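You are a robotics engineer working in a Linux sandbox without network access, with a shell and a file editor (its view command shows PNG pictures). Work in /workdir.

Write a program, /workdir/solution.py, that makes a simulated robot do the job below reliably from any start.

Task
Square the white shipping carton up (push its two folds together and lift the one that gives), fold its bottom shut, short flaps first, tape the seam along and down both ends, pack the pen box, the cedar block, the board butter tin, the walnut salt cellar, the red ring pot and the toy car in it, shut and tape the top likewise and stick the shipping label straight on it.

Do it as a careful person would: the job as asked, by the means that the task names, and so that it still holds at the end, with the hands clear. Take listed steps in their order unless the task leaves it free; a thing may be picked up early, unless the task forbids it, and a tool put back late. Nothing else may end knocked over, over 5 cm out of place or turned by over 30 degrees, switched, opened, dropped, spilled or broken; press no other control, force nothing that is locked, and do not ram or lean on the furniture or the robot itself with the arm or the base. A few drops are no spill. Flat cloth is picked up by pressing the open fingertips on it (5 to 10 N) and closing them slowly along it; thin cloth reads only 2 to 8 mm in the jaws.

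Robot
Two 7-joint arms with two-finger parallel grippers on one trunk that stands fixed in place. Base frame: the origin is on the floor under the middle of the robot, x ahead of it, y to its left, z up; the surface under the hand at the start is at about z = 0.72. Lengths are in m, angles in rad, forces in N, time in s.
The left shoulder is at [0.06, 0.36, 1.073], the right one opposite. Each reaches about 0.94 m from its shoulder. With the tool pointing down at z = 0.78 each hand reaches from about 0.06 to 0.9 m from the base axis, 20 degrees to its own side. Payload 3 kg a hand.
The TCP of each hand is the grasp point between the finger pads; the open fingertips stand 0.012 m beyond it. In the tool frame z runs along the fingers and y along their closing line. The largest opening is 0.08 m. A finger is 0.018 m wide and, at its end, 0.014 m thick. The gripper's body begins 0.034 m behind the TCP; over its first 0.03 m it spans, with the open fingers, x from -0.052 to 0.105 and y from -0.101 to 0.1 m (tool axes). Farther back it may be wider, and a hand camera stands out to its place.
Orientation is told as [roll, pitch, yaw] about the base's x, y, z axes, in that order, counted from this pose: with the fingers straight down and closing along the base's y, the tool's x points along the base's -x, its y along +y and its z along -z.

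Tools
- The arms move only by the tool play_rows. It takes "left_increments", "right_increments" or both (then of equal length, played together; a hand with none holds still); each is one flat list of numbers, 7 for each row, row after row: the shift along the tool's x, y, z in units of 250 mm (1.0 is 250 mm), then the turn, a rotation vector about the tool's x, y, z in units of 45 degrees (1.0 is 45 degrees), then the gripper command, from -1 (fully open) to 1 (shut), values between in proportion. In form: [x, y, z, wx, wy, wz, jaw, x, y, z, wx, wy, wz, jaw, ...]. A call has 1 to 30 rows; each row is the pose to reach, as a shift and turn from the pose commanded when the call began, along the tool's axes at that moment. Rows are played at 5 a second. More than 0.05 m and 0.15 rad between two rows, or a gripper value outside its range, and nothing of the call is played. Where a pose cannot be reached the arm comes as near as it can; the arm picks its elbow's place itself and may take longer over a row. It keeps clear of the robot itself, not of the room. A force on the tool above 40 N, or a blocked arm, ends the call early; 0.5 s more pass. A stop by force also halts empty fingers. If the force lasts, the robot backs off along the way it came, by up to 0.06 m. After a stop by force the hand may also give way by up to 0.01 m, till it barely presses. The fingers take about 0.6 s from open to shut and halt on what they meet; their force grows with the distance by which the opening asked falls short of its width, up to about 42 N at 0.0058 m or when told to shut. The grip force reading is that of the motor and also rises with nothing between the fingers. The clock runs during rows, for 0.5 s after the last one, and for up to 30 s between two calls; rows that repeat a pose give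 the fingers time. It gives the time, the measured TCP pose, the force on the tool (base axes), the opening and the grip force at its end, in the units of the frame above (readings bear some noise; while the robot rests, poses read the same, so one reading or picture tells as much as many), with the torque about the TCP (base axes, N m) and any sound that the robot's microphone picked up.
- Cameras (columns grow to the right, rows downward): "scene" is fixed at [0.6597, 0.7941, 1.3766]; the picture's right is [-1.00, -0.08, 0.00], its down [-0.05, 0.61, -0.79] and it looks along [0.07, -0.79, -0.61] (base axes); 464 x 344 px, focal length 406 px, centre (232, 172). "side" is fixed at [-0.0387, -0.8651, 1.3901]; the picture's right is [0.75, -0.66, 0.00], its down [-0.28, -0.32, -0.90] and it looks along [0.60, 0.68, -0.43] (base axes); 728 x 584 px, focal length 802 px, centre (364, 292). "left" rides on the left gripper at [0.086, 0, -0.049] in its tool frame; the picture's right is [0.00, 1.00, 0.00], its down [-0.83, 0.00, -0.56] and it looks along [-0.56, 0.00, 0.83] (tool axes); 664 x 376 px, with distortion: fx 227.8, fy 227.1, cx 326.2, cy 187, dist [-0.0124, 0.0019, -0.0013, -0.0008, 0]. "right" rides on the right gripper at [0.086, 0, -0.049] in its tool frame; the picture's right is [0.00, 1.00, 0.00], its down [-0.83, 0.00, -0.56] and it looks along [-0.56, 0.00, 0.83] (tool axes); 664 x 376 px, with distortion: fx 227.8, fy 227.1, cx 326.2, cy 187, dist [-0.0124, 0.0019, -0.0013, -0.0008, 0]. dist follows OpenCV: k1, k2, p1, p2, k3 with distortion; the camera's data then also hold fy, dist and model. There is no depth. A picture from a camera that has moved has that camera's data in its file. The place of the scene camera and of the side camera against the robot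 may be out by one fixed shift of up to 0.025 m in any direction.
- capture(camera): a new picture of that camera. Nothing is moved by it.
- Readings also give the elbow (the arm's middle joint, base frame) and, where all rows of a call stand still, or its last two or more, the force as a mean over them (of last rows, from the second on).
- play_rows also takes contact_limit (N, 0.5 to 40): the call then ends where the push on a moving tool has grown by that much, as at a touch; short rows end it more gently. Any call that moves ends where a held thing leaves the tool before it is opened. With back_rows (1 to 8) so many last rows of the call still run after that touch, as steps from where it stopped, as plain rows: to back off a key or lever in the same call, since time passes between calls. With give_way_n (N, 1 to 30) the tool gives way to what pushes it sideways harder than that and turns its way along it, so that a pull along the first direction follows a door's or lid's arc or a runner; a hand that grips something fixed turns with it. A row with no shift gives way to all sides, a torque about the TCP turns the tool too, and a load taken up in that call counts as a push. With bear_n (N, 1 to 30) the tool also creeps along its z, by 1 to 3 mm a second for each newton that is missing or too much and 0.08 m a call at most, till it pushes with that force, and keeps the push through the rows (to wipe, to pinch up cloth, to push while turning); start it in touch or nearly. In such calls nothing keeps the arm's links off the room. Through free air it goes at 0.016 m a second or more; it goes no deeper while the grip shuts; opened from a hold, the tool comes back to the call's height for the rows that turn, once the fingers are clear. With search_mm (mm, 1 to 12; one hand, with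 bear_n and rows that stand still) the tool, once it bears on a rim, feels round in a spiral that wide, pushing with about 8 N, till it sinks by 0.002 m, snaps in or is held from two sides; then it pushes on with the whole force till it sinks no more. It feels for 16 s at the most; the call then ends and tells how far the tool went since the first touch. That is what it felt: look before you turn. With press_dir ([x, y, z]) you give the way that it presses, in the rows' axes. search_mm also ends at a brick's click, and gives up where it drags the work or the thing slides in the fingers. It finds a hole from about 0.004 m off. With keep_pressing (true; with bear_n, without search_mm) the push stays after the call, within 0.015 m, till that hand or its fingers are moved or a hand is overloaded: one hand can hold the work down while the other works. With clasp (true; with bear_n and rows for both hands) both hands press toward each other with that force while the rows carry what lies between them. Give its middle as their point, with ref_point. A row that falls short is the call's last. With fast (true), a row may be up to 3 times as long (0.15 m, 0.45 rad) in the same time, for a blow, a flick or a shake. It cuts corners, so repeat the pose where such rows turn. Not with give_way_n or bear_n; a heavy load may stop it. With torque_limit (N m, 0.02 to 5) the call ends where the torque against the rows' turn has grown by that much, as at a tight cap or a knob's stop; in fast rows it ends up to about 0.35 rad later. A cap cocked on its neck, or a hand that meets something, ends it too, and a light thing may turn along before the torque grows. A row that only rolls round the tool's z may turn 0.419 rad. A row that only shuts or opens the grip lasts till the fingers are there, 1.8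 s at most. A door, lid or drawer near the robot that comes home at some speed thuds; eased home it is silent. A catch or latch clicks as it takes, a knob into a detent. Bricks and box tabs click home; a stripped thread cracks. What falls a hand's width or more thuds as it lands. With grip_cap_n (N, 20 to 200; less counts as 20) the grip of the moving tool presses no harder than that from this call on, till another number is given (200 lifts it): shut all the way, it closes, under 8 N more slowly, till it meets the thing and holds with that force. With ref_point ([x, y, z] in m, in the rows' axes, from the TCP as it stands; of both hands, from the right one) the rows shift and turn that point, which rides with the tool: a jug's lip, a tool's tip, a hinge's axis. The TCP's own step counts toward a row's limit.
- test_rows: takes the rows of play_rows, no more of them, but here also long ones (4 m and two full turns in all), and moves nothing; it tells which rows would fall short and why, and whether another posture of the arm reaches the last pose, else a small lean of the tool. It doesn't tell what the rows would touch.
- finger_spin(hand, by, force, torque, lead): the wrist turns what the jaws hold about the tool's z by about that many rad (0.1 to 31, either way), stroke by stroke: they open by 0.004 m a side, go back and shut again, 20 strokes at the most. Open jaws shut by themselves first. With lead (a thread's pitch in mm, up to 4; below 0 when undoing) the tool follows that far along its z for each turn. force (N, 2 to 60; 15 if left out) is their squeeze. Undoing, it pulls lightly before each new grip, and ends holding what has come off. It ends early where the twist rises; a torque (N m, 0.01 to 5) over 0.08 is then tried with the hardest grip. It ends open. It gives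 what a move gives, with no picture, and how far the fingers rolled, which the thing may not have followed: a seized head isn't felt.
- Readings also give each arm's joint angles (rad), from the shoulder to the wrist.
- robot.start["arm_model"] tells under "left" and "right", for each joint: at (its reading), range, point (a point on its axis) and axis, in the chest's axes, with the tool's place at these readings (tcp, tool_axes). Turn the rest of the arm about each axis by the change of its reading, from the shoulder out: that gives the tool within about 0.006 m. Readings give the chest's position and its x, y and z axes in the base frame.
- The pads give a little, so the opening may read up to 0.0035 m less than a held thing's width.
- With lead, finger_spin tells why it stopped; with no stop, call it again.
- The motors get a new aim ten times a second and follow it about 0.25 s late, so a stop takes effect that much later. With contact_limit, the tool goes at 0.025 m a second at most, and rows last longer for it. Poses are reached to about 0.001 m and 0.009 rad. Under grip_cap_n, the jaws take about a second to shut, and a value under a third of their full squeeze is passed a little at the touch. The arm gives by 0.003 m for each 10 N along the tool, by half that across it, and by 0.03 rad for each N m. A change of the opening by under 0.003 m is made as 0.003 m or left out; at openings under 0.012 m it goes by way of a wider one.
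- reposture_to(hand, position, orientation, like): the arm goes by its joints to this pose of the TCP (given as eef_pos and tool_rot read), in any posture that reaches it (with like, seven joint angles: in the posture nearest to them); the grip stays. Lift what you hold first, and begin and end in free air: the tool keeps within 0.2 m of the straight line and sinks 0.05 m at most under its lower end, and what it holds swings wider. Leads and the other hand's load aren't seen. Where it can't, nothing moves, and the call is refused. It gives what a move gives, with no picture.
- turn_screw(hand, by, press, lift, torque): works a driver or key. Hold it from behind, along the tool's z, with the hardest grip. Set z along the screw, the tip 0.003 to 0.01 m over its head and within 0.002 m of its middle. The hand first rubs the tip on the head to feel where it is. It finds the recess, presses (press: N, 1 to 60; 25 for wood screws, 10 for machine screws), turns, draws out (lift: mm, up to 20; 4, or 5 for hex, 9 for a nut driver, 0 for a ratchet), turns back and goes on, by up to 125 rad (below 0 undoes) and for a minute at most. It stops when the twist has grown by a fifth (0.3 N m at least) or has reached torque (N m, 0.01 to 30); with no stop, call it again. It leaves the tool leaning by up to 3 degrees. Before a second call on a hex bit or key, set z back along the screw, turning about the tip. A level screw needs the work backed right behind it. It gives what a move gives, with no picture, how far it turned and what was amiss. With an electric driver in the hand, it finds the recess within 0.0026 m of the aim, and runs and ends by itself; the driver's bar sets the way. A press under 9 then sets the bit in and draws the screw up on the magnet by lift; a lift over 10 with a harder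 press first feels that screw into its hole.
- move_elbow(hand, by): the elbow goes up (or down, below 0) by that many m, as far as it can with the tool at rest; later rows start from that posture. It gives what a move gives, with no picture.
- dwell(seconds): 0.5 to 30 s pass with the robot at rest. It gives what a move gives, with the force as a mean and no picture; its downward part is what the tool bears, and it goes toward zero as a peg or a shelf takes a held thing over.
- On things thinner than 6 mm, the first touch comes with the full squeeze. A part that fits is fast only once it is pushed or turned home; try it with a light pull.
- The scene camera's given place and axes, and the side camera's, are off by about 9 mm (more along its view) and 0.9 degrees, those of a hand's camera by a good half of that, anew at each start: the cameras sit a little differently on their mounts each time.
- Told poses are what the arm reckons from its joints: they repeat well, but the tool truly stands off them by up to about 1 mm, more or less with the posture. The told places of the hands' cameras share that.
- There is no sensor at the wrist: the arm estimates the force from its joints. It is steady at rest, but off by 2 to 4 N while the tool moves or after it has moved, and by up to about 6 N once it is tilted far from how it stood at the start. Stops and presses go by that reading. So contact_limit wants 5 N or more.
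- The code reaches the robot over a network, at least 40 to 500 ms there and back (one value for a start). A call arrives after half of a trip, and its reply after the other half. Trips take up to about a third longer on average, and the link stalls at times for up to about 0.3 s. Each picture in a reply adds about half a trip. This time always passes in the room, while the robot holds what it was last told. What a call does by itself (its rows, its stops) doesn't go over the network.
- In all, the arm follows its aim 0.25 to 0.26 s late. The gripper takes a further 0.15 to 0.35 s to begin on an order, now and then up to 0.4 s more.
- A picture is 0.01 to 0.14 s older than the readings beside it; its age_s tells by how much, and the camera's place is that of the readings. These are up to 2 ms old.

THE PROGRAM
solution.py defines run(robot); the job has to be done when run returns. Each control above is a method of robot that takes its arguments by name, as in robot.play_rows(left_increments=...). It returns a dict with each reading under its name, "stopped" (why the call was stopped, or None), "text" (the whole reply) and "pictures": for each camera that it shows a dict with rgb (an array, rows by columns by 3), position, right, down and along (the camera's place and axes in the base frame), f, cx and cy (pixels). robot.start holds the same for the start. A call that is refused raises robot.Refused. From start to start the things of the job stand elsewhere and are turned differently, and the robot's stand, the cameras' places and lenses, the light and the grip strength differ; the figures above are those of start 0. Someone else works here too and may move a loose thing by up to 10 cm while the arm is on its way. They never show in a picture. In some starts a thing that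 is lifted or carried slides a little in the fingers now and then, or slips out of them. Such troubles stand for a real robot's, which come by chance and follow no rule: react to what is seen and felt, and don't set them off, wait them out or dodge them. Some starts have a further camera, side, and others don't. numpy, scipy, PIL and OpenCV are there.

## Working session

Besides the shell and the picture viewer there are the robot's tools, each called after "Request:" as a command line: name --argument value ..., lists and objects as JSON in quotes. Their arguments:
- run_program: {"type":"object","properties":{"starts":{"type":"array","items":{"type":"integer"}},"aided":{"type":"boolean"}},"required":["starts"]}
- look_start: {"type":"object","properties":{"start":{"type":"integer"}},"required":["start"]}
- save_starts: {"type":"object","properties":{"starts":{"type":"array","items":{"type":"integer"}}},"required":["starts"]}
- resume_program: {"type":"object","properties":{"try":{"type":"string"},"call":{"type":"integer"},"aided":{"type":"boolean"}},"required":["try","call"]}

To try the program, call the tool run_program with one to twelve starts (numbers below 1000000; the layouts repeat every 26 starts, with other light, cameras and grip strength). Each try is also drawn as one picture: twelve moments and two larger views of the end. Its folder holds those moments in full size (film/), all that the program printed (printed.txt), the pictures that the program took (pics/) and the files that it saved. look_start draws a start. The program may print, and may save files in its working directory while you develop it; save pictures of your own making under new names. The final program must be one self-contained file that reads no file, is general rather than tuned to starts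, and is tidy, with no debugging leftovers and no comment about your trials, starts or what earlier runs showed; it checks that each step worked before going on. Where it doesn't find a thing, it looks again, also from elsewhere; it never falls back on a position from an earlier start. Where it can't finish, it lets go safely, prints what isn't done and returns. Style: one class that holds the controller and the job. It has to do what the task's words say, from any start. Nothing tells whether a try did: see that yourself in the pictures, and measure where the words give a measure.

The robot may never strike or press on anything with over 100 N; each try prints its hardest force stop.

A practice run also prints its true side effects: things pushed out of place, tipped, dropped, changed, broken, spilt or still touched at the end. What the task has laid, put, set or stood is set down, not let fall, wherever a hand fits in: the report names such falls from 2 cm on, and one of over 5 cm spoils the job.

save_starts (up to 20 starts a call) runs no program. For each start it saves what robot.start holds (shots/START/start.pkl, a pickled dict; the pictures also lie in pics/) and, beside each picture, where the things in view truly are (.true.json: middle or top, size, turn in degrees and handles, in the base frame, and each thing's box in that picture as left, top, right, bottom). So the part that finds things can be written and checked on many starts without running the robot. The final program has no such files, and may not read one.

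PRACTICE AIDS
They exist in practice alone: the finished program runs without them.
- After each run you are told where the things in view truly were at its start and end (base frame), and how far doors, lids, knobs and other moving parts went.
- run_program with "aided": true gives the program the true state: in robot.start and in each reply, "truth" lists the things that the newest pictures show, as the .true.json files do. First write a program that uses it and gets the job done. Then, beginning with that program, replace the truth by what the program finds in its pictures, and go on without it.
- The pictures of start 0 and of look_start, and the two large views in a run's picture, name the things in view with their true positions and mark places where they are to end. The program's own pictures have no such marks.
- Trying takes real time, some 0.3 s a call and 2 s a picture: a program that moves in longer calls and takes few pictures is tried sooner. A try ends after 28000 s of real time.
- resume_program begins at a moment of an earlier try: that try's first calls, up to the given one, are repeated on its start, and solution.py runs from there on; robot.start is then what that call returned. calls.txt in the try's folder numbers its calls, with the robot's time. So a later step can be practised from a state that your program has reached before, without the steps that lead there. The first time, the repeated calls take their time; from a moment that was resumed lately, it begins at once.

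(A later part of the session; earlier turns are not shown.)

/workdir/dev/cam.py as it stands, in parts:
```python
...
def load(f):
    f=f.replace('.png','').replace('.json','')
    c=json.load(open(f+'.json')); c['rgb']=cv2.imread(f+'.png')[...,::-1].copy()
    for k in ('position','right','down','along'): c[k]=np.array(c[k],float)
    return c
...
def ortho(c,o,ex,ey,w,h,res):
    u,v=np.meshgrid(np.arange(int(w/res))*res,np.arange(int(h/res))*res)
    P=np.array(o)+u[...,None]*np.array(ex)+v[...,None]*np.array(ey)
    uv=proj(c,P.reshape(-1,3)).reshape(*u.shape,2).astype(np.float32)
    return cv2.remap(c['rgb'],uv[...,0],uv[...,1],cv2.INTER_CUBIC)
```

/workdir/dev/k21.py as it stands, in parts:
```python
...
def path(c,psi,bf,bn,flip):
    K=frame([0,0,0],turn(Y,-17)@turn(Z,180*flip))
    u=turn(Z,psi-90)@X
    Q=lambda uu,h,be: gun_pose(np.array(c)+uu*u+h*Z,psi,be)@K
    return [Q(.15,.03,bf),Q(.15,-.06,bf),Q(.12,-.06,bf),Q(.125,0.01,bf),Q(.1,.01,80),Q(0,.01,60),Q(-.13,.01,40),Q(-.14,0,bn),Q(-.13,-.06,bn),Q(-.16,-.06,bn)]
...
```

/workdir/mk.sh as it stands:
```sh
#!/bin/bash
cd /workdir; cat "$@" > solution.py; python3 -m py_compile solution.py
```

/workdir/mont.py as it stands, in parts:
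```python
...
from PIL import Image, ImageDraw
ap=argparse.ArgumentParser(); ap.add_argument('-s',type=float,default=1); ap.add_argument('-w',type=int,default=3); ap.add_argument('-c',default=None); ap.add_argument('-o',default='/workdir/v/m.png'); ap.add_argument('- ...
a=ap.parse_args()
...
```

View /workdir/shots/9/pics/000_side.png

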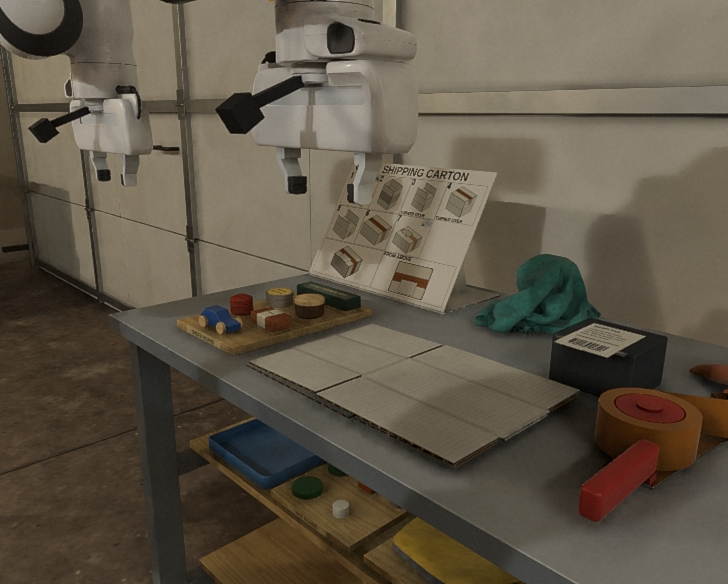

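View /workdir/shots/9/pics/000_scene.png

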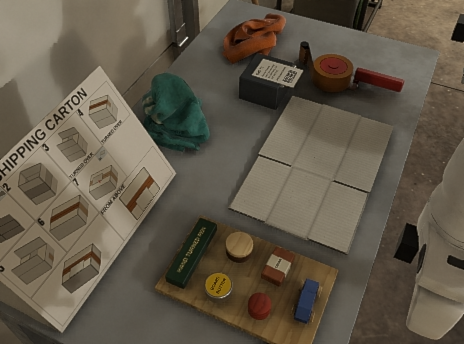

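```bash
cd /workdir
cat > /tmp/o.py <<'E'
import sys; sys.path.insert(0,'/workdir/dev')
from cam import *
ims=[]
for s in range(10):
    c=load(f'/workdir/shots/{s}/pics/000_right.png')
    im=ortho(c,[1.0,-0.25,0.765],[0,-1,0],[-1,0,0],0.35,0.42,0.0018)[...,::-1].copy()
    im=np.clip(im*1.5,0,255).astype(np.uint8)
    for y in (-0.3,-0.4,-0.5): cv2.line(im,(int((-0.25-y)/0.0018),0),(int((-0.25-y)/0.0018),999),(0,255,0),1)
    for x in (0.9,0.8,0.7,0.6): cv2.line(im,(0,int((1-x)/0.0018)),(999,int((1-x)/0.0018)),(0,255,0),1)
    cv2.putText(im,str(s),(3,15),0,0.5,(255,255,0))
    ims.append(im)
cv2.imwrite('/workdir/v/m.png',np.vstack([np.hstack(ims[:5]),np.hstack(ims[5:])]))
E
python3 /tmp/o.py; for r in 011 012 013 014; do echo == $r; cut -c1-230 runs/${r}_start9/printed.txt | grep -v TEXT | head -24; done
```

```text
== 011
[7.8]  | l p=[0.7, 0.03, 0.742] e=3.4/0.004 F=[-2.3, -0.8, 7.4] g=0.0800 | r p=[0.737, -0.466, 0.75] e=1.6/0.000 F=[-0.6, 0.8, -0.2] g=0.0800
[21.0] above | l p=[0.701, 0.03, 0.742] e=3.5/0.004 F=[-2.0, -1.1, 8.2] g=0.0800 | r p=[0.717, -0.185, 0.908] e=1.0/0.007 F=[-2.8, 1.2, -0.6] g=0.0220
    tq [-0.63, 0.49, -0.43]
    ([0.75, -0.197, 0.897], -20.0, 90, [[0.677, -0.17, 0.952]]) ['red tape gun']
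[23.3] down0 | l p=[0.701, 0.03, 0.742] e=3.5/0.004 F=[-1.2, -1.5, 7.4] g=0.0800 | r p=[0.716, -0.186, 0.893] e=0.1/0.002 F=[-2.3, 1.8, -1.6] g=0.0220
    tq [-0.46, 0.47, -0.19]
    ([0.75, -0.197, 0.883], -20.0, 90, [[0.676, -0.17, 0.936]]) ['red tape gun']
[24.5] down1 | l p=[0.701, 0.03, 0.742] e=3.5/0.004 F=[-0.7, -1.7, 6.9] g=0.0800 | r p=[0.716, -0.186, 0.89] e=1.3/0.011 F=[-2.4, 2.2, 1.9] g=0.0220
    tq [-0.43, 0.22, -0.19]
    ([0.75, -0.197, 0.88], -20.0, 90, [[0.676, -0.17, 0.933]]) ['red tape gun']
[25.8] down2 | l p=[0.701, 0.03, 0.742] e=3.5/0.004 F=[-0.3, -1.8, 6.6] g=0.0800 | r p=[0.716, -0.185, 0.888] e=3.1/0.028 F=[-3.6, 1.4, 7.1] g=0.0220
    tq [-0.79, -0.18, -0.31]
    ([0.75, -0.196, 0.879], -20.0, 90, [[0.675, -0.169, 0.93]]) ['red tape gun']
[27.0] down3 | l p=[0.701, 0.03, 0.742] e=3.6/0.004 F=[-0.4, -1.9, 6.7] g=0.0800 | r p=[0.717, -0.185, 0.884] e=3.2/0.031 F=[-3.8, 0.9, 7.6] g=0.0225
    tq [-0.9, -0.32, -0.26]
    ([0.751, -0.197, 0.876], -20.0, 90, [[0.674, -0.169, 0.925]]) ['red tape gun']
== 012
[26.8] drag0.01 | l p=[0.701, 0.03, 0.742] e=3.2/0.004 F=[-0.4, -2.1, 6.6] g=0.0800 | r p=[0.707, -0.182, 0.888] e=2.5/0.027 F=[-1.4, 0.2, 3.8] g=0.0221
    tq [-0.61, -0.56, -0.35]
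    ([0.742, -0.194, 0.878], -20.0, 90, [[0.666, -0.166, 0.929]]) ['red tape gun']
[28.5] drag0.03 | l p=[0.701, 0.03, 0.742] e=3.2/0.004 F=[-0.5, -1.8, 6.7] g=0.0800 | r p=[0.689, -0.176, 0.887] e=2.2/0.026 F=[-1.1, 0.3, 5.5] g=0.0221
    tq [-0.73, -0.38, -0.39]
    ([0.723, -0.187, 0.878], -20.0, 90, [[0.647, -0.16, 0.929]]) ['red tape gun']
[31.3] drag0.08 | l p=[0.701, 0.03, 0.742] e=3.2/0.004 F=[-0.5, -1.8, 6.9] g=0.0800 | r p=[0.642, -0.159, 0.887] e=2.3/0.026 F=[-2.1, 1.1, 4.7] g=0.0221
    tq [-0.73, -0.2, -0.49]
    ([0.676, -0.17, 0.878], -20.0, 90, [[0.6, -0.143, 0.929]]) ['red tape gun']
[34.0] drag0.13 | l p=[0.701, 0.03, 0.742] e=3.2/0.004 F=[-0.4, -1.9, 6.6] g=0.0800 | r p=[0.595, -0.141, 0.886] e=1.5/0.029 F=[-1.7, 1.0, 3.8] g=0.0222
    tq [-0.5, -0.6, -0.43]
    ([0.629, -0.153, 0.878], -20.0, 90, [[0.553, -0.125, 0.928]]) ['red tape gun']
[36.5] tilt70 | l p=[0.701, 0.03, 0.742] e=3.2/0.004 F=[-0.9, -1.3, 7.0] g=0.0800 | r p=[0.661, -0.166, 0.918] e=1.3/0.014 F=[-2.3, 2.2, 4.3] g=0.0225
    tq [-0.66, 0.13, -0.48]
    ([0.689, -0.175, 0.895], -20.0, 90, [[0.64, -0.157, 0.975]]) ['red tape gun']
[38.5] tilt90 | l p=[0.701, 0.03, 0.742] e=3.2/0.004 F=[-1.3, -1.3, 7.7] g=0.0800 | r p=[0.72, -0.186, 0.918] e=2.4/0.007 F=[-1.6, 2.2, 5.5] g=0.0220
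    tq [-0.32, 0.65, -0.54]
    ([0.736, -0.192, 0.886], 164.0, 90, [[0.721, -0.186, 0.98]]) ['red tape gun']
[40.4] tilt105 | l p=[0.701, 0.03, 0.742] e=3.2/0.004 F=[-0.9, -1.4, 7.2] g=0.0800 | r p=[0.761, -0.203, 0.902] e=1.1/0.014 F=[-0.7, 0.3, 5.7] g=0.0220
    tq [-0.49, 0.83, -0.19]
    ([0.769, -0.204, 0.867], 160.0, 90, [[0.778, -0.208, 0.961]]) ['red tape gun']
[42.2] tilt120 | l p=[0.701, 0.03, 0.742] e=3.2/0.004 F=[-1.1, -1.5, 7.1] g=0.0800 | r p=[0.797, -0.215, 0.876] e=0.6/0.005 F=[-2.7, 0.8, 0.5] g=0.0222
    tq [-0.21, 0.47, -0.33]
    ([0.796, -0.214, 0.84], 160.0, 90, [[0.828, -0.225, 0.929]]) ['red tape gun']
== 013
repose left None [0.665, 0.574, 0.45, 2.234, -2.049, 1.384, -0.454] [0.0007 0.0029]
[56.4] in | l p=[0.552, -0.114, 0.738] e=0.5/0.004 F=[-1.5, -5.7, 3.6] g=0.0000 | r p=[0.68, -0.337, 0.875] e=0.2/0.000 F=[-0.8, -0.1, -1.8] g=0.0501
   T: C [0.683, -0.041, 0.722] yaw -90.0 tilt 0; baW=170; bbf=0; fbf=0; in [0.638, -0.041, 0.808]; lbf=-0; leW=10; rbf=-0; riW=10
[57.8] press | l p=[0.553, -0.116, 0.734] e=3.7/0.005 F=[0.2, -4.7, 12.3] g=0.0000 | r p=[0.68, -0.337, 0.875] e=0.3/0.000 F=[-0.8, -0.1, -1.7] g=0.0501
   T: C [0.683, -0.041, 0.722] yaw -90.0 tilt 0; baW=170; bbf=0; fbf=-0; in [0.638, -0.041, 0.809]; lbf=-0; leW=10; rbf=-0; riW=10
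[60.7] drag | l p=[0.553, -0.15, 0.735] e=3.9/0.006 F=[0.5, -2.3, 11.1] g=0.0000 | r p=[0.681, -0.41, 0.801] e=0.9/0.003 F=[-0.2, 1.3, 0.0] g=0.0501
   T: C [0.683, -0.041, 0.722] yaw -90.0 tilt 0; baW=170; bbf=0; fbf=-0; in [0.638, -0.041, 0.809]; lbf=-0; rbf=-0; riW=10
== 014
[68.0] 45 | l p=[0.553, -0.071, 0.734] e=5.2/0.008 F=[0.5, -4.3, 12.2] g=0.0000 | r p=[0.679, -0.293, 0.846] e=1.9/0.001 F=[-0.3, -3.1, 0.4] g=0.0499
   T: C [0.683, -0.04, 0.722] yaw -90.0 tilt 0; baW=136; bbf=0; fbf=0; in [0.638, -0.04, 0.809]; lbf=-0; rbf=-0; riW=44; rtf=-0
[71.5] 90 | l p=[0.553, -0.071, 0.734] e=5.2/0.008 F=[0.5, -4.3, 12.4] g=0.0000 | r p=[0.679, -0.172, 0.894] e=1.2/0.002 F=[-0.3, -1.3, -1.7] g=0.0499
   T: C [0.683, -0.04, 0.722] yaw -90.0 tilt 0; baW=90; bbf=0; btf=0; fbf=-0; in [0.638, -0.04, 0.808]; rbf=-0; riW=90; rtf=-0
[77.1] 12 | l p=[0.553, -0.071, 0.734] e=5.2/0.008 F=[0.4, -4.1, 12.4] g=0.0000 | r p=[0.679, -0.336, 0.759] e=0.9/0.002 F=[-0.1, 0.2, -2.0] g=0.0501
   T: C [0.683, -0.039, 0.722] yaw -90.0 tilt 0; baW=155; bbf=0; fbf=-0; in [0.638, -0.04, 0.809]; lbf=-0; rbf=-0; riW=25; rtf=-0
[85.5] 120 | l p=[0.553, -0.071, 0.734] e=5.2/0.008 F=[0.5, -4.3, 11.7] g=0.0000 | r p=[0.679, -0.087, 0.867] e=1.5/0.004 F=[0.1, -0.8, 0.3] g=0.0501
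   T: C [0.683, -0.039, 0.722] yaw -90.0 tilt 0; baW=57; bbf=0; btf=0; fbf=-0; in [0.638, -0.04, 0.808]; rbf=-0; riW=123; rtf=-0
[91.9] 30 | l p=[0.553, -0.071, 0.734] e=5.2/0.008 F=[0.6, -4.3, 12.1] g=0.0000 | r p=[0.679, -0.317, 0.81] e=0.7/0.004 F=[-1.3, 0.0, -0.6] g=0.0501
   T: C [0.683, -0.039, 0.722] yaw -90.0 tilt 0; baW=133; bbf=0; fbf=-0; in [0.638, -0.04, 0.809]; lbf=-0; rbf=-0; riW=47; rtf=-0
STOP stopped in row 7 (right hand): the force on the tool passed its limit at 47 N (the reading
[100.5] 145 | l p=[0.554, -0.07, 0.735] e=5.6/0.013 F=[-0.5, -4.1, 5.0] g=0.0000 | r p=[0.685, -0.042, 0.848] e=0.0/0.000 F=[-0.1, -0.1, 2.7] g=0.0499
   T: C [0.687, -0.021, 0.722] yaw -88.0 tilt 0; baW=45; bbf=0; fbf=0; ftf=0; in [0.642, -0.023, 0.809]; rbf=-0; riW=135; rtf=-0
[106.6] 60 | l p=[0.554, -0.071, 0.735] e=5.6/0.011 F=[-1.0, -4.1, 5.7] g=0.0000 | r p=[0.678, -0.257, 0.871] e=2.0/0.013 F=[-0.3, 0.7, -1.5] g=0.0501
   T: C [0.687, -0.021, 0.722] yaw -88.0 tilt 0; baW=100; bbf=0; fbf=-0; in [0.642, -0.023, 0.808]; lbf=-0; rbf=-0; riW=80; rtf=-0
```

View /workdir/v/m.png

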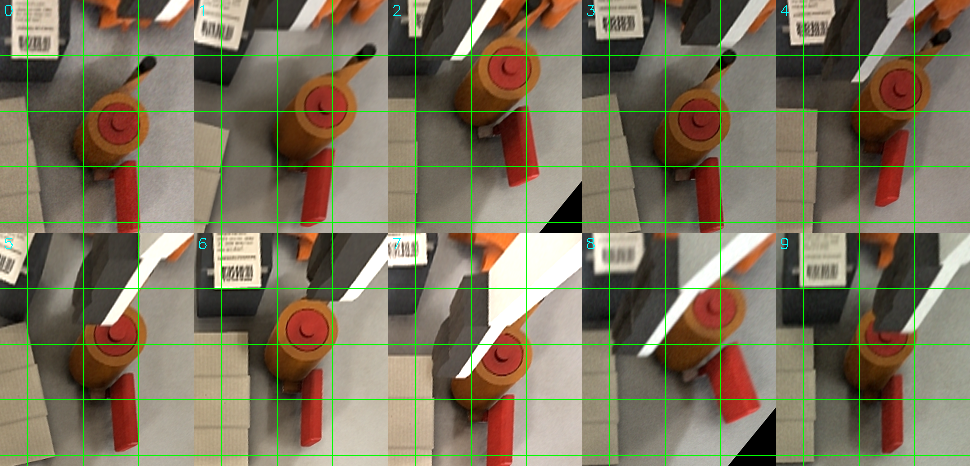

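```bash
mkdir -p /workdir/src; cd /workdir/src
cat > p0_head.py <<'E'
"""Erect a flat shipping carton, tape its bottom, pack six goods, tape its top and label it.

Poses are 4 x 4 matrices in the base frame; lengths are in metres and angles in degrees.
A box frame lies on the table under the box's middle, with x along the seam.
"""
import math

import cv2
import numpy as np
from scipy.optimize import least_squares
from scipy.spatial.transform import Rotation

X, Y, Z = np.eye(3)
DOWN = np.diag([-1.0, 1.0, -1.0])
HANDS = ("left", "right")
SIDE = {"left": 1, "right": -1}
TABLE = 0.72
FINGERTIP = 0.012  # beyond the TCP

# The carton: hinge lines from its middle, flap length and board thickness.
HALF_LENGTH, HALF_WIDTH = 0.122, 0.087
LONG_HINGE, SHORT_HINGE, FLAP, BOARD = 0.051, 0.047, 0.086, 0.0035

# Arm postures from which the two-handed moves stay clear of the joint limits.
POSTURES = {
    "ready": {"left": [0.2, 0.1, 0.1, 2.0, 0.0, 1.0, 0.3], "right": [0.2, 0.1, 0.1, 2.0, 0.0, 1.0, 0.3]},
    "hold flap": {"left": [0.66, 1.0, 0.32, 1.81, -2.25, 1.33, -0.44]},
    "stand up": {"left": [-0.1, 0.9, 0.5, 1.67, 1.2, 0.8, 0.2], "right": [-0.1, 0.8, 0.1, 1.7, 1.3, 1.2, 0.1]},
    "turn over": {"left": [0.1, 1.0, 0.2, 1.1, 1.0, 1.4, -2.1], "right": [-0.4, 0.4, 0.4, 2.2, 1.5, 0.9, -2.5]},
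    "label": {"right": [-0.88, 0.89, 1.0, 1.85, -2.53, 0.47, 0.33]},
}


class Trouble(Exception):
    """A step did not work."""


def unit(v):
    v = np.asarray(v, float)
    return v / np.linalg.norm(v)


def sin(deg):
    return np.sin(np.radians(deg))


def cos(deg):
    return np.cos(np.radians(deg))


def turn(axis, deg):
    return Rotation.from_rotvec(unit(axis) * math.radians(deg)).as_matrix()


def frame(p=(0, 0, 0), R=np.eye(3)):
    T = np.eye(4)
    T[:3, :3], T[:3, 3] = R, p
    return T


def on_table(x, y, yaw):
    return frame([x, y, TABLE], turn(Z, yaw))


def heading(T):
    return math.degrees(math.atan2(T[1, 0], T[0, 0]))


def wrap(deg, period=360):
    return (deg + period / 2) % period - period / 2


def shifted(T, d):
    return frame(T[:3, 3] + d, T[:3, :3])


def raised(T, h):
    return shifted(T, h * Z)


def apply(T, points):
    return np.asarray(points, float) @ T[:3, :3].T + T[:3, 3]


def aim(z, x):
    """The tool axes with the fingers along z and the camera toward x."""
    z = unit(z)
    y = unit(np.cross(z, x))
    return np.column_stack([np.cross(y, z), y, z])


def blend(A, B, t):
    w = Rotation.from_matrix(A[:3, :3].T @ B[:3, :3]).as_rotvec()
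    return frame(A[:3, 3] + t * (B[:3, 3] - A[:3, 3]), A[:3, :3] @ Rotation.from_rotvec(w * t).as_matrix())


def apart(A, B):
    """Distance and angle between two poses."""
    angle = Rotation.from_matrix(A[:3, :3].T @ B[:3, :3]).magnitude()
    return np.linalg.norm(A[:3, 3] - B[:3, 3]), math.degrees(angle)


E
cat > p1_motion.py <<'E'
class CartonPacker:
    """The controller of both arms and the packing job."""

    def __init__(self, robot):
        self.robot = robot
        self.readings = dict(robot.start)
        self.aimed = {hand: self.pose(hand) for hand in HANDS}
        self.opening = {hand: 0.08 for hand in HANDS}
        self.sounds = []
        self.mount = {hand: self.told_mount(hand, robot.start["pictures"][hand]) for hand in HANDS}

    # ------------------------------------------------------------------ motion

    def call(self, control, **arguments):
        try:
            reply = getattr(self.robot, control)(**arguments)
        except self.robot.Refused as refusal:
            raise Trouble(f"{control} was refused: {refusal}") from refusal
        self.readings.update(reply)
        self.sounds += [line for line in reply["text"].splitlines() if line.startswith("heard")]
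        return reply

    def pose(self, hand):
        R = Rotation.from_euler("xyz", self.readings[hand + "_tool_rot"]).as_matrix() @ DOWN
        return frame(self.readings[hand + "_eef_pos"], R)

    def force(self, hand):
        return np.array(self.readings[hand + "_wrist_force"])

    def gap(self, hand):
        return self.readings[hand + "_finger_gap"]

    def play(self, rows, **options):
        """Play rows of (pose, opening) for each hand. Returns why they ended early, or None."""
        count = len(next(iter(rows.values())))
        for first in range(0, count, 30):
            arguments = {}
            for hand, path in rows.items():
                start, numbers = np.linalg.inv(self.aimed[hand]), []
                for T, opening in path[first:first + 30]:
                    step = start @ T
                    numbers += [*(step[:3, 3] / 0.25), *(Rotation.from_matrix(step[:3, :3]).as_rotvec() * 4 / math.pi),
                                np.clip(1 - opening / 0.04, -1, 1)]
                    self.aimed[hand], self.opening[hand] = T, opening
                arguments[hand + "_increments"] = [float(n) for n in numbers]
            stop = self.call("play_rows", **arguments, **options)["stopped"]
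            for hand in rows:
                distance, angle = apart(self.aimed[hand], self.pose(hand))
                if stop or distance > 0.006 + 0.0007 * np.linalg.norm(self.force(hand)) or angle > 9:
                    self.aimed[hand] = self.pose(hand)
                    stop = stop or f"the {hand} hand fell short by {distance:.3f} m and {angle:.0f} degrees"
            if stop:
                return stop
        return None

    def attempt(self, left=None, right=None, pace=0.045, twist=8.0, **options):
        """Take the hands in step through waypoints: each a pose, or a pose with the opening to have there."""
        ways = {hand: way if isinstance(way, list) else [way]
                for hand, way in zip(HANDS, (left, right)) if way is not None}
        rows = {hand: [(self.aimed[hand], self.opening[hand])] for hand in ways}
        for leg in range(max(map(len, ways.values()))):
            goals, count = {}, 1
            for hand, way in ways.items():
                goal = way[min(leg, len(way) - 1)]
                goals[hand] = goal if isinstance(goal, tuple) else (goal, rows[hand][-1][1])
                distance, angle = apart(rows[hand][-1][0], goals[hand][0])
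                count = max(count, math.ceil(distance / pace), math.ceil(angle / twist))
            for hand, (T, opening) in goals.items():
                T0, opening0 = rows[hand][-1]
                rows[hand] += [(blend(T0, T, t), opening0 + t * (opening - opening0))
                               for t in np.arange(1, count + 1) / count]
        return self.play({hand: path[1:] for hand, path in rows.items()}, **options)

    def move(self, left=None, right=None, **options):
        stop = self.attempt(left, right, **options)
        if stop:
            raise Trouble(stop)

    def travel(self, left=None, right=None, **options):
        """A move that begins in free air, where the hands stand just as they were told."""
        for hand, way in zip(HANDS, (left, right)):
            distance, angle = apart(self.aimed[hand], self.pose(hand))
            if way is not None and (distance > 0.003 or angle > 2.5):
                self.aimed[hand] = self.pose(hand)
        self.move(left, right, **options)

    def grip(self, hand, opening, **options):
        self.play({hand: [(self.aimed[hand], opening)] * 2}, **options)
        return self.gap(hand)

    def reposture(self, hand, T, posture):
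        angles = Rotation.from_matrix(T[:3, :3] @ DOWN).as_euler("xyz")
        stop = self.call("reposture_to", hand=hand, position=T[:3, 3].tolist(), orientation=angles.tolist(),
                         like=POSTURES[posture][hand])["stopped"]
        self.aimed[hand] = self.pose(hand) if stop else T
        if stop:
            raise Trouble(stop)

E
cat > p2_vision.py <<'E'
    # ------------------------------------------------------------------ seeing

    def told_mount(self, hand, picture):
        axes = np.column_stack([picture["right"], picture["down"], picture["along"]])
        return np.linalg.inv(self.pose(hand)) @ frame(picture["position"], Rotation.from_matrix(axes).as_matrix())

    def capture(self, hand):
        picture = self.call("capture", camera=hand)["pictures"][hand]
        return picture

E
cat > p3_job.py <<'E'
    # ------------------------------------------------------------------ squaring the carton up

    @staticmethod
    def at_left_fold(flat, push, lean=0.0):
        return flat @ frame([0, 0.129 - push, 0.0135], turn(X, lean) @ aim(-Z, Y))

    @staticmethod
    def at_right_fold(flat, angle, push):
        y = -0.129 - 0.17 * cos(angle) - BOARD * min(1, 1.2 * sin(angle)) + push
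        z = max(0.0135, 0.0045 + 0.17 * sin(angle) - np.interp(angle, [80, 100], [0, 0.004]))
        return flat @ frame([0, y, z], aim(-Z, Y))

    def push_folds(self):
        goal = on_table(0.68, -0.055, 0)
        flat = self.find_flat()
        left, right = self.at_left_fold(flat, -0.006, 12), self.at_right_fold(flat, 0, -0.008)
        self.travel([(raised(left, 0.2), 0.04), raised(left, 0.03)], [(raised(right, 0.2), 0.04), raised(right, 0.03)])
        self.move(left, right, pace=0.01)
        self.move([self.at_left_fold(at, 0.003, 12) for at in (flat, goal)],
                  [self.at_right_fold(at, 0, 0.003) for at in (flat, goal)], pace=0.008, twist=2)
        self.st("slid")
        self.move(self.at_left_fold(goal, 0.013), self.at_right_fold(goal, 0, 0.013), pace=0.003, twist=3)
        self.st("pushed")
        for a in (6, 10, 15, 20, 30, 40, 45, 50):
            push = np.interp(a, [8, 25], [0.013, 0.003])
            self.move(self.at_left_fold(goal, push), self.at_right_fold(goal, a, push), pace=0.006)
            self.st(a)
        self.move(right=[self.at_right_fold(goal, a, 0.003) for a in (40, 30, 20)] + [self.at_right_fold(goal, 8, -0.004)], pace=0.015)
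        self.st("back")

    STEPS = ["push_folds"]
E
cat > aid.py <<'E'


import pickle, base64, time


class Dev(CartonPacker):
    calls = 0

    def call(self, control, **a):
        self.calls += 1
        r = super().call(control, **a)
        heard = [l for l in r["text"].splitlines() if l.startswith("heard")]
        if heard: print("     ", self.calls, heard)
        return r

    def play(self, rows, **o):
        stop = super().play(rows, **o)
        if stop: print("   STOP", self.calls, stop[:150])
        return stop

    def things(self):
        return {t["name"].replace("white shipping carton", "C"): t for t in self.readings.get("truth", [])}

    def say(self, tag=""):
        s = f"[{self.calls} {self.readings['time_s']:.0f}s] {tag}"
        for h in HANDS:
            d, a = apart(self.aimed[h], self.pose(h))
            s += f" | {h[0]} {np.round(self.pose(h)[:3,3],3).tolist()} e{d*1000:.1f} F{np.round(self.force(h)).astype(int).tolist()} g{self.gap(h):.4f}"
        print(s.replace(", ", ","))

    def truth(self, *keys):
        out = []
        for n, t in self.things().items():
            if "now" in t:
                if abs(t["now"]) > 1.5: out.append(f"{''.join(w[0] for w in n.split()[1:]) if 'flap' in n else n[2:4]+'W'}={t['now']:.0f}")
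            elif n == "C" or any(k in n for k in keys):
                out.append(f"{n} {t.get('centre')} y{t.get('yaw')} t{t.get('tilt')}")
        print("      T:", "; ".join(sorted(out)))

    def st(self, tag="", *keys, cam="scene"):
        self.say(tag); self.call("capture", camera=cam); self.truth(*keys)

    def find_flat(self):
        self.call("capture", camera="scene")
        t = self.things()["C"]
        return on_table(*t["centre"][:2], t["yaw"] + 90)


def run(robot):
    job = Dev(robot)
    steps = list(job.STEPS)
    if STATE:
        state = pickle.loads(base64.b64decode(STATE))
        job.__dict__.update(state)
        steps = steps[steps.index(FIRST):]
    t0 = time.time()
    for name in steps:
        state = {k: v for k, v in job.__dict__.items() if k not in ("robot", "readings") and not k.startswith("_")}
        state["calls"] = job.calls
        pickle.dump(state, open(f"state_{name}.pkl", "wb"))
        print(f"== {name} call={job.calls} t={job.readings['time_s']:.0f} real={time.time()-t0:.0f}")
        try:
            getattr(job, name)()
        except Trouble as e:
            import traceback
            print("TROUBLE", e, [f"{f.name}:{f.lineno}" for f in traceback.extract_tb(e.__traceback__)][1:]); job.st("trouble"); break
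        if name == LAST:
            nxt = steps[steps.index(name) + 1] if name != steps[-1] else "end"
            state = {k: v for k, v in job.__dict__.items() if k not in ("robot", "readings") and not k.startswith("_")}
            state["calls"] = job.calls
            pickle.dump(state, open(f"state_{nxt}.pkl", "wb"))
            print(f"== stop before {nxt} call={job.calls}"); break
    print(f"== end call={job.calls} t={job.readings['time_s']:.0f} real={time.time()-t0:.0f}")
E
cat > ../build.py <<'E'
#!/usr/bin/env python3
"""build.py [--final] [-r RUN FIRST] [-l LAST]"""
import sys, glob, base64, pickle
a = sys.argv[1:]
src = "".join(open(f).read() for f in sorted(glob.glob("/workdir/src/p[0-8]*.py")))
if "--final" in a:
    src += open("/workdir/src/p9_run.py").read()
else:
    state = first = last = None
    if "-r" in a:
        run, first = a[a.index("-r") + 1:a.index("-r") + 3]
        d = glob.glob(f"/workdir/runs/{int(run):03d}_*")[0]
        f = (glob.glob(f"{d}/**/state_{first}.pkl", recursive=True) or glob.glob(f"{d}/**/state_end.pkl", recursive=True))[0]
        raw = open(f, "rb").read(); state = base64.b64encode(raw).decode()
        print("resume", d.split("/")[-1], "call", pickle.loads(raw)["calls"])
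    if "-l" in a: last = a[a.index("-l") + 1]
    src += open("/workdir/src/aid.py").read() + f"\nSTATE, FIRST, LAST = {state!r}, {first!r}, {last!r}\n"
compile(src, "solution.py", "exec")
open("/workdir/solution.py", "w").write(src)
E
chmod +x ../build.py; cd ..; ./build.py; python3 -c "
import pickle; S=pickle.load(open('shots/9/start.pkl','rb')); print(S.keys()); print({k:(v if k!='rgb' else v.shape) for k,v in S['pictures']['left'].items()})"
```

```text
dict_keys(['stopped', 'text', 'time_s', 'left_eef_pos', 'left_tool_rot', 'left_wrist_force', 'left_wrist_torque', 'left_finger_gap', 'left_grip_force', 'left_joint angles', 'left_elbow', 'right_eef_pos', 'right_tool_rot', 'right_wrist_force', 'right_wrist_torque', 'right_finger_gap', 'right_grip_force', 'right_joint angles', 'right_elbow', 'chest position', 'chest axes', 'pictures', 'arm_model'])
{'position': array([0.4135, 0.256 , 1.0508]), 'right': array([ 4.e-04,  1.e+00, -2.e-03]), 'down': array([8.269e-01, 8.000e-04, 5.624e-01]), 'along': array([ 0.5624, -0.0018, -0.8269]), 'f': 227.8, 'cx': 326.2, 'cy': 187.0, 'fy': 227.1, 'dist': array([-0.0124,  0.0019, -0.0013, -0.0008,  0.    ]), 'model': 'radial', 'age_s': 0.014, 'rgb': (376, 664, 3)}
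```

Request:
run_program --starts '[1]' --aided true

```text
start 1: the program ran to its end; ended at 26 s after 25 calls; force stops 0; side effects: none; picture: runs/035_start1/film.png
truly, at the start (base frame, m): white shipping carton middle [0.728, -0.021, 0.722], turned -104.0 degrees; pen box middle [0.925, 0.225, 0.747], turned -89.0 degrees; white shipping carton inside top [0.685, -0.01, 0.808], turned -104.0 degrees; cedar block middle [0.758, 0.182, 0.746], turned -93.0 degrees; board butter tin middle [0.843, 0.273, 0.748], turned -90.0 degrees; walnut salt cellar middle [0.843, 0.179, 0.753], turned -90.0 degrees; red ring pot middle [0.758, 0.276, 0.752], turned -90.0 degrees; toy car middle [0.683, 0.227, 0.752], turned -86.0 degrees; shipping label middle [0.926, -0.286, 0.795], turned -102.0 degrees; white shipping carton back bottom flap middle [0.596, -0.162, 0.732], turned to 0.0 degrees (shut 90.0, open 0.0); white shipping carton right bottom flap middle [0.591, -0.197, 0.725], turned to -0.0 degrees (shut 90.0, open 0.0); white shipping carton back wall middle [0.687, -0.185, 0.732], turned to 178.0 degrees (shut 90.0, open 0.0); white shipping carton front bottom flap middle [0.637, 0.002, 0.722], turned to 0.0 degrees (shut 90.0, open 0.0); white shipping carton right wall middle [0.678, -0.22, 0.725], turned to 2.0 degrees (shut 90.0, open 0.0); white shipping carton left bottom flap middle [0.65, 0.036, 0.729], turned to 0.0 degrees (shut 90.0, open 0.0); order board middle [0.803, 0.226, 0.727], turned -90.0 degrees
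truly, at the end (base frame, m): white shipping carton middle [0.697, -0.06, 0.722], turned -90.0 degrees; pen box middle [0.925, 0.225, 0.747], turned -89.0 degrees; white shipping carton inside top [0.652, -0.06, 0.808], turned -90.0 degrees; cedar block middle [0.758, 0.182, 0.746], turned -93.0 degrees; board butter tin middle [0.843, 0.273, 0.748], turned -90.0 degrees; walnut salt cellar middle [0.843, 0.179, 0.753], turned -90.0 degrees; red ring pot middle [0.758, 0.276, 0.752], turned -90.0 degrees; toy car middle [0.683, 0.227, 0.752], turned -86.0 degrees; shipping label middle [0.926, -0.286, 0.795], turned -102.0 degrees; white shipping carton left wall middle [0.697, -0.023, 0.742], turned to 11.1 degrees (shut 90.0, open 0.0); white shipping carton right wall middle [0.697, -0.264, 0.738], turned to 11.1 degrees (shut 90.0, open 0.0); white shipping carton left bottom flap middle [0.607, -0.023, 0.742], turned to 0.0 degrees (shut 90.0, open 0.0); white shipping carton right bottom flap middle [0.607, -0.263, 0.738], turned to -0.0 degrees (shut 90.0, open 0.0); white shipping carton back wall middle [0.697, -0.226, 0.758], turned to 168.9 degrees (shut 90.0, open 0.0); white shipping carton left top flap middle [0.787, -0.022, 0.742], turned to 0.0 degrees (shut 90.0, open 0.0); white shipping carton right top flap middle [0.787, -0.263, 0.738], turned to -0.0 degrees (shut 90.0, open 0.0)
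truly, parts that move: white shipping carton back bottom flap turns from 90 (shut) to 0 (open) degrees: 0 at the start, 0 to 0 on the way, 0 at the end; white shipping carton right bottom flap turns from 90 (shut) to 0 (open) degrees: -0 at the start, -0 to -0 on the way, -0 at the end; white shipping carton back wall turns from 90 (shut) to 0 (open) degrees: 178 at the start, 129.6 to 178 on the way, 168.9 at the end; white shipping carton front bottom flap turns from 90 (shut) to 0 (open) degrees: 0 at the start, 0 to 0 on the way, 0 at the end; white shipping carton right wall turns from 90 (shut) to 0 (open) degrees: 2 at the start, 2 to 50.5 on the way, 11.1 at the end; white shipping carton left bottom flap turns from 90 (shut) to 0 (open) degrees: 0 at the start, 0 to 0 on the way, 0 at the end; white shipping carton left wall turns from 90 (shut) to 0 (open) degrees: 2 at the start, 2 to 50.5 on the way, 11.1 at the end; white shipping carton left top flap turns from 90 (shut) to 0 (open) degrees: 0 at the start, 0 to 0 on the way, 0 at the end
== push_folds call=0 t=0 real=0
[4 9s] slid | l [0.682,0.073,0.734] e2.9 F[2,7,4] g0.0400 | r [0.679,-0.354,0.733] e2.7 F[0,-2,0] g0.0400
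      T: C [0.697, -0.055, 0.722] y-90.0 t0; baW=178; leW=2; riW=2
[6 11s] pushed | l [0.684,0.074,0.733] e13.1 F[-1,26,3] g0.0400 | r [0.679,-0.354,0.734] e13.2 F[-1,-23,0] g0.0400
      T: C [0.697, -0.056, 0.722] y-90.0 t0; baW=178; leW=2; riW=2
[8 12s] 6 | l [0.683,0.074,0.733] e13.2 F[-1,25,4] g0.0400 | r [0.68,-0.354,0.742] e13.2 F[-1,-22,0] g0.0400
      T: C [0.697, -0.056, 0.722] y-90.0 t0; baW=175; leW=5; riW=5
[10 14s] 10 | l [0.683,0.074,0.733] e12.0 F[-1,23,4] g0.0400 | r [0.679,-0.352,0.754] e12.0 F[-1,-20,1] g0.0400
      T: C [0.697, -0.056, 0.722] y-90.0 t0; baW=171; leW=9; riW=9
[12 15s] 15 | l [0.682,0.074,0.733] e9.0 F[0,18,2] g0.0400 | r [0.68,-0.35,0.769] e9.3 F[1,-18,1] g0.0400
      T: C [0.697, -0.056, 0.722] y-90.0 t0; baW=166; leW=14; riW=14
[14 17s] 20 | l [0.681,0.074,0.733] e6.0 F[0,12,2] g0.0400 | r [0.68,-0.346,0.783] e6.6 F[2,-12,1] g0.0400
      T: C [0.697, -0.056, 0.722] y-90.0 t0; baW=160; leW=20; riW=20
[16 18s] 30 | l [0.681,0.074,0.733] e3.6 F[0,8,0] g0.0400 | r [0.68,-0.334,0.81] e4.2 F[2,-8,2] g0.0400
      T: C [0.697, -0.056, 0.722] y-90.0 t0; baW=151; leW=29; riW=29
[18 20s] 40 | l [0.68,0.074,0.733] e3.4 F[0,7,0] g0.0400 | r [0.68,-0.318,0.835] e3.7 F[0,-6,2] g0.0400
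      T: C [0.697, -0.057, 0.722] y-90.0 t0; baW=140; leW=40; riW=40
[20 22s] 45 | l [0.68,0.074,0.733] e3.4 F[0,7,0] g0.0400 | r [0.68,-0.308,0.846] e3.7 F[1,-6,3] g0.0400
      T: C [0.697, -0.057, 0.722] y-90.0 t0; baW=134; leW=46; riW=46
[22 23s] 50 | l [0.681,0.074,0.733] e3.0 F[0,8,2] g0.0400 | r [0.68,-0.297,0.856] e4.0 F[3,-7,3] g0.0400
      T: C [0.697, -0.058, 0.722] y-90.0 t0; baW=130; leW=50; riW=50
[24 26s] back | l [0.68,0.07,0.733] e0.7 F[1,2,0] g0.0400 | r [0.679,-0.356,0.748] e0.8 F[2,0,-2] g0.0400
      T: C [0.697, -0.06, 0.722] y-90.0 t0; baW=169; leW=11; riW=11
== end call=25 t=26 real=40
```

```bash
cd /workdir; for r in 015 016 017 021 022 027 031; do echo == $r; grep "T:" runs/${r}_start9/printed.txt | cut -c1-200 | awk '{a[NR]=$0} END{print a[1]; print a[int(NR/2)+1]; print a[NR]}'; done; cut -c1-250 runs/015_start9/printed.txt | grep -v TEXT
```

```text
== 015
   T: C [0.687, -0.021, 0.722] yaw -88.0 tilt 0; baW=100; in [0.642, -0.023, 0.809]; lbf=-0; leW=80; ltf=0; rbf=-0; riW=80; rtf=-0
   T: C [0.594, -0.119, 0.897] yaw -91.0 tilt 89; baW=90; in [0.68, -0.121, 0.943]; lbf=-0; leW=90; ltf=0; rbf=-0; riW=90; rtf=-0
   T: C [0.593, -0.12, 0.856] yaw -90.0 tilt 90; baW=90; bbf=0; fbf=0; in [0.68, -0.121, 0.901]; lbf=-0; leW=90; rbf=-0; riW=90
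== 016
   T: C [0.593, -0.12, 0.856] yaw -90.0 tilt 90; baW=90; bbf=0; fbf=0; lbf=-0; leW=90; rbf=-0; riW=90; rtf=-0
   T: C [0.597, -0.11, 0.856] yaw -90.0 tilt 90; baW=92; bbf=0; fbf=-1; lbf=106; leW=88; rbf=111; riW=88; rtf=-0
   T: C [0.596, -0.115, 0.856] yaw -90.0 tilt 90; bbf=-0; fbf=-2; lbf=62; leW=88; ltf=0; rbf=66; riW=88; rtf=-0
== 017
   T: C [0.594, -0.115, 0.856] yaw -90.0 tilt 90; baW=92; bbf=-0; fbf=-0; in [0.681, -0.115, 0.901]; lbf=62; leW=88; rbf=66; riW=88
   T: C [0.648, -0.201, 0.856] yaw -20.0 tilt 90; baW=92; bbf=-0; fbf=-0; in [0.678, -0.119, 0.901]; lbf=62; leW=88; rbf=66; riW=88
   T: C [0.648, -0.201, 0.856] yaw -20.0 tilt 90; baW=92; bbf=-0; fbf=-0; in [0.678, -0.119, 0.901]; lbf=62; leW=88; rbf=66; riW=88
== 021
   T: C [0.65, -0.201, 0.856] yaw -20.0 tilt 90; baW=92; bbf=-0; fbf=-0; in [0.68, -0.12, 0.901]; lbf=91; leW=88; rbf=91; riW=88
   T: C [0.651, -0.201, 0.856] yaw -20.0 tilt 90; baW=92; bbf=-0; fbf=90; in [0.681, -0.119, 0.901]; lbf=90; leW=88; rbf=90; riW=88
   T: C [0.657, -0.203, 0.856] yaw -20.0 tilt 90; baW=90; bbf=45; fbf=39; in [0.686, -0.122, 0.901]; lbf=87; leW=90; rbf=87; riW=90
== 022
   T: C [0.657, -0.203, 0.856] yaw -20.0 tilt 90; baW=90; bbf=47; fbf=46; in [0.687, -0.122, 0.901]; lbf=87; leW=90; rbf=87; red tape gun [0.77, -0.45, 0.749] yaw 0.0 tilt 0
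   T: C [0.657, -0.203, 0.856] yaw -20.0 tilt 90; baW=90; bbf=89; fbf=89; in [0.687, -0.122, 0.901]; lbf=90; leW=90; rbf=90; red tape gun [0.77, -0.45, 0.749] yaw 0.0 tilt 0
   T: C [0.657, -0.203, 0.857] yaw -20.0 tilt 90; baW=90; bbf=90; fbf=90; in [0.686, -0.121, 0.901]; lbf=90; leW=90; rbf=90; red tape gun [0.874, -0.177, 0.995] yaw 81.0 tilt 109
== 027
   T: C [0.657, -0.203, 0.856] yaw -20.0 tilt 90; baW=90; bbf=90; btf=2; fbf=90; in [0.687, -0.121, 0.901]; lbf=90; leW=90; red tape gun [0.769, -0.449, 0.749] yaw 0.0 tilt 0; shipping label [0.924, -
   T: C [0.657, -0.203, 0.856] yaw -20.0 tilt 90; fbf=90; ftf=1; in [0.687, -0.121, 0.901]; label feeder [0.95, -0.32, 0.757] yaw -90.0 tilt 0; lbf=90; red tape gun [0.769, -0.449, 0.749] yaw 0.0 tilt
   T: C [0.657, -0.203, 0.856] yaw -20.0 tilt 90; fbf=90; ftf=1; in [0.687, -0.121, 0.901]; label feeder [0.95, -0.32, 0.757] yaw -90.0 tilt 0; lbf=90; red tape gun [0.769, -0.449, 0.749] yaw 0.0 tilt
== 031
   T: C [0.657, -0.203, 0.856] yaw -20.0 tilt 90; baW=90; bbf=90; btf=2; fbf=90; ftf=1; in [0.687, -0.121, 0.901]; lbf=90; rbf=90
   T: C [0.659, -0.203, 0.772] yaw 160.0 tilt 90; baW=90; bbf=90; btf=1; fbf=90; ftf=0; lbf=90; leW=90; rbf=90
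   T: C [0.659, -0.203, 0.772] yaw 160.0 tilt 90; btf=1; fbf=90; ftf=0; leW=90; ltf=0; riW=90; rtf=-0
repose left None [-0.524, 0.461, 0.625, 2.105, 1.433, 1.068, 0.056] [0.0002 0.0036]
repose right None [-0.307, 0.513, 0.208, 1.97, 1.395, 1.311, 0.07] [0.0009 0.0034]
[121.6] pre | l p=[0.681, 0.12, 0.85] e=0.2/0.005 F=[1.9, -3.8, 1.6] g=0.0501 | r p=[0.693, -0.207, 0.85] e=0.7/0.004 F=[-2.3, 0.6, 1.4] g=0.0501
   T: C [0.687, -0.021, 0.722] yaw -88.0 tilt 0; baW=100; in [0.642, -0.023, 0.809]; lbf=-0; leW=80; ltf=0; rbf=-0; riW=80; rtf=-0
[123.3] 0.128 | l p=[0.682, 0.098, 0.85] e=0.3/0.003 F=[2.7, -3.8, 2.3] g=0.0501 | r p=[0.692, -0.184, 0.85] e=0.2/0.004 F=[-1.1, 0.3, 0.3] g=0.0501
[124.0] 0.124 | l p=[0.682, 0.097, 0.85] e=2.6/0.004 F=[2.3, 0.1, 3.4] g=0.0501 | r p=[0.693, -0.183, 0.85] e=2.5/0.008 F=[-0.5, -1.4, 0.8] g=0.0502
[124.8] 0.122 | l p=[0.683, 0.096, 0.85] e=4.1/0.006 F=[0.8, 2.2, 4.5] g=0.0501 | r p=[0.693, -0.182, 0.851] e=4.2/0.011 F=[0.2, -3.2, 1.9] g=0.0506
[125.6] 0.12 | l p=[0.683, 0.096, 0.85] e=6.2/0.007 F=[1.0, 4.5, 4.2] g=0.0501 | r p=[0.693, -0.181, 0.851] e=5.3/0.014 F=[-0.2, -6.7, 3.7] g=0.0507
[125.6] clasped | l p=[0.683, 0.096, 0.85] e=6.2/0.007 F=[1.0, 4.5, 4.2] g=0.0501 | r p=[0.693, -0.181, 0.851] e=5.3/0.014 F=[-0.2, -6.7, 3.7] g=0.0507
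   T: C [0.689, -0.028, 0.722] yaw -87.0 tilt 0; baW=96; in [0.644, -0.03, 0.808]; lbf=-0; leW=84; ltf=0; rbf=-0; riW=84; rtf=-0
[127.0] lifted | l p=[0.683, 0.064, 0.918] e=4.3/0.007 F=[3.6, 1.4, -1.0] g=0.0502 | r p=[0.693, -0.211, 0.919] e=4.6/0.005 F=[-0.8, -4.2, 1.1] g=0.0501
   T: C [0.688, -0.072, 0.789] yaw -88.0 tilt 0; baW=90; in [0.644, -0.074, 0.876]; lbf=-0; leW=90; ltf=0; rbf=-0; riW=90; rtf=-0
[131.9] turned | l p=[0.724, 0.018, 0.9] e=4.3/0.005 F=[3.6, 2.1, -0.6] g=0.0499 | r p=[0.723, -0.258, 0.9] e=4.4/0.002 F=[-0.2, -4.3, 0.7] g=0.0499
   T: C [0.594, -0.119, 0.897] yaw -91.0 tilt 89; baW=90; in [0.68, -0.121, 0.943]; lbf=-0; leW=90; ltf=0; rbf=-0; riW=90; rtf=-0
[133.5] down | l p=[0.724, 0.017, 0.857] e=4.0/0.006 F=[3.0, 3.1, 1.1] g=0.0501 | r p=[0.723, -0.258, 0.858] e=4.5/0.005 F=[-0.3, -5.2, 1.9] g=0.0501
   T: C [0.593, -0.12, 0.856] yaw -90.0 tilt 90; baW=90; in [0.68, -0.121, 0.901]; lbf=-0; leW=90; ltf=0; rbf=-0; riW=90; rtf=-0
[135.0] free | l p=[0.723, 0.043, 0.857] e=0.7/0.005 F=[2.9, -6.0, 0.0] g=0.0501 | r p=[0.723, -0.284, 0.857] e=0.6/0.001 F=[-0.9, 2.1, 1.5] g=0.0501
   T: C [0.593, -0.12, 0.856] yaw -90.0 tilt 90; baW=90; in [0.68, -0.121, 0.901]; lbf=-0; leW=90; ltf=0; rbf=-0; riW=90; rtf=-0
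[137.3] up | l p=[0.723, 0.084, 1.007] e=0.3/0.004 F=[1.7, -5.1, 0.4] g=0.0501 | r p=[0.723, -0.324, 1.006] e=0.6/0.003 F=[-0.2, 1.0, -1.4] g=0.0501
   T: C [0.593, -0.12, 0.856] yaw -90.0 tilt 90; baW=90; bbf=0; fbf=0; in [0.68, -0.121, 0.901]; lbf=-0; leW=90; rbf=-0; riW=90
```

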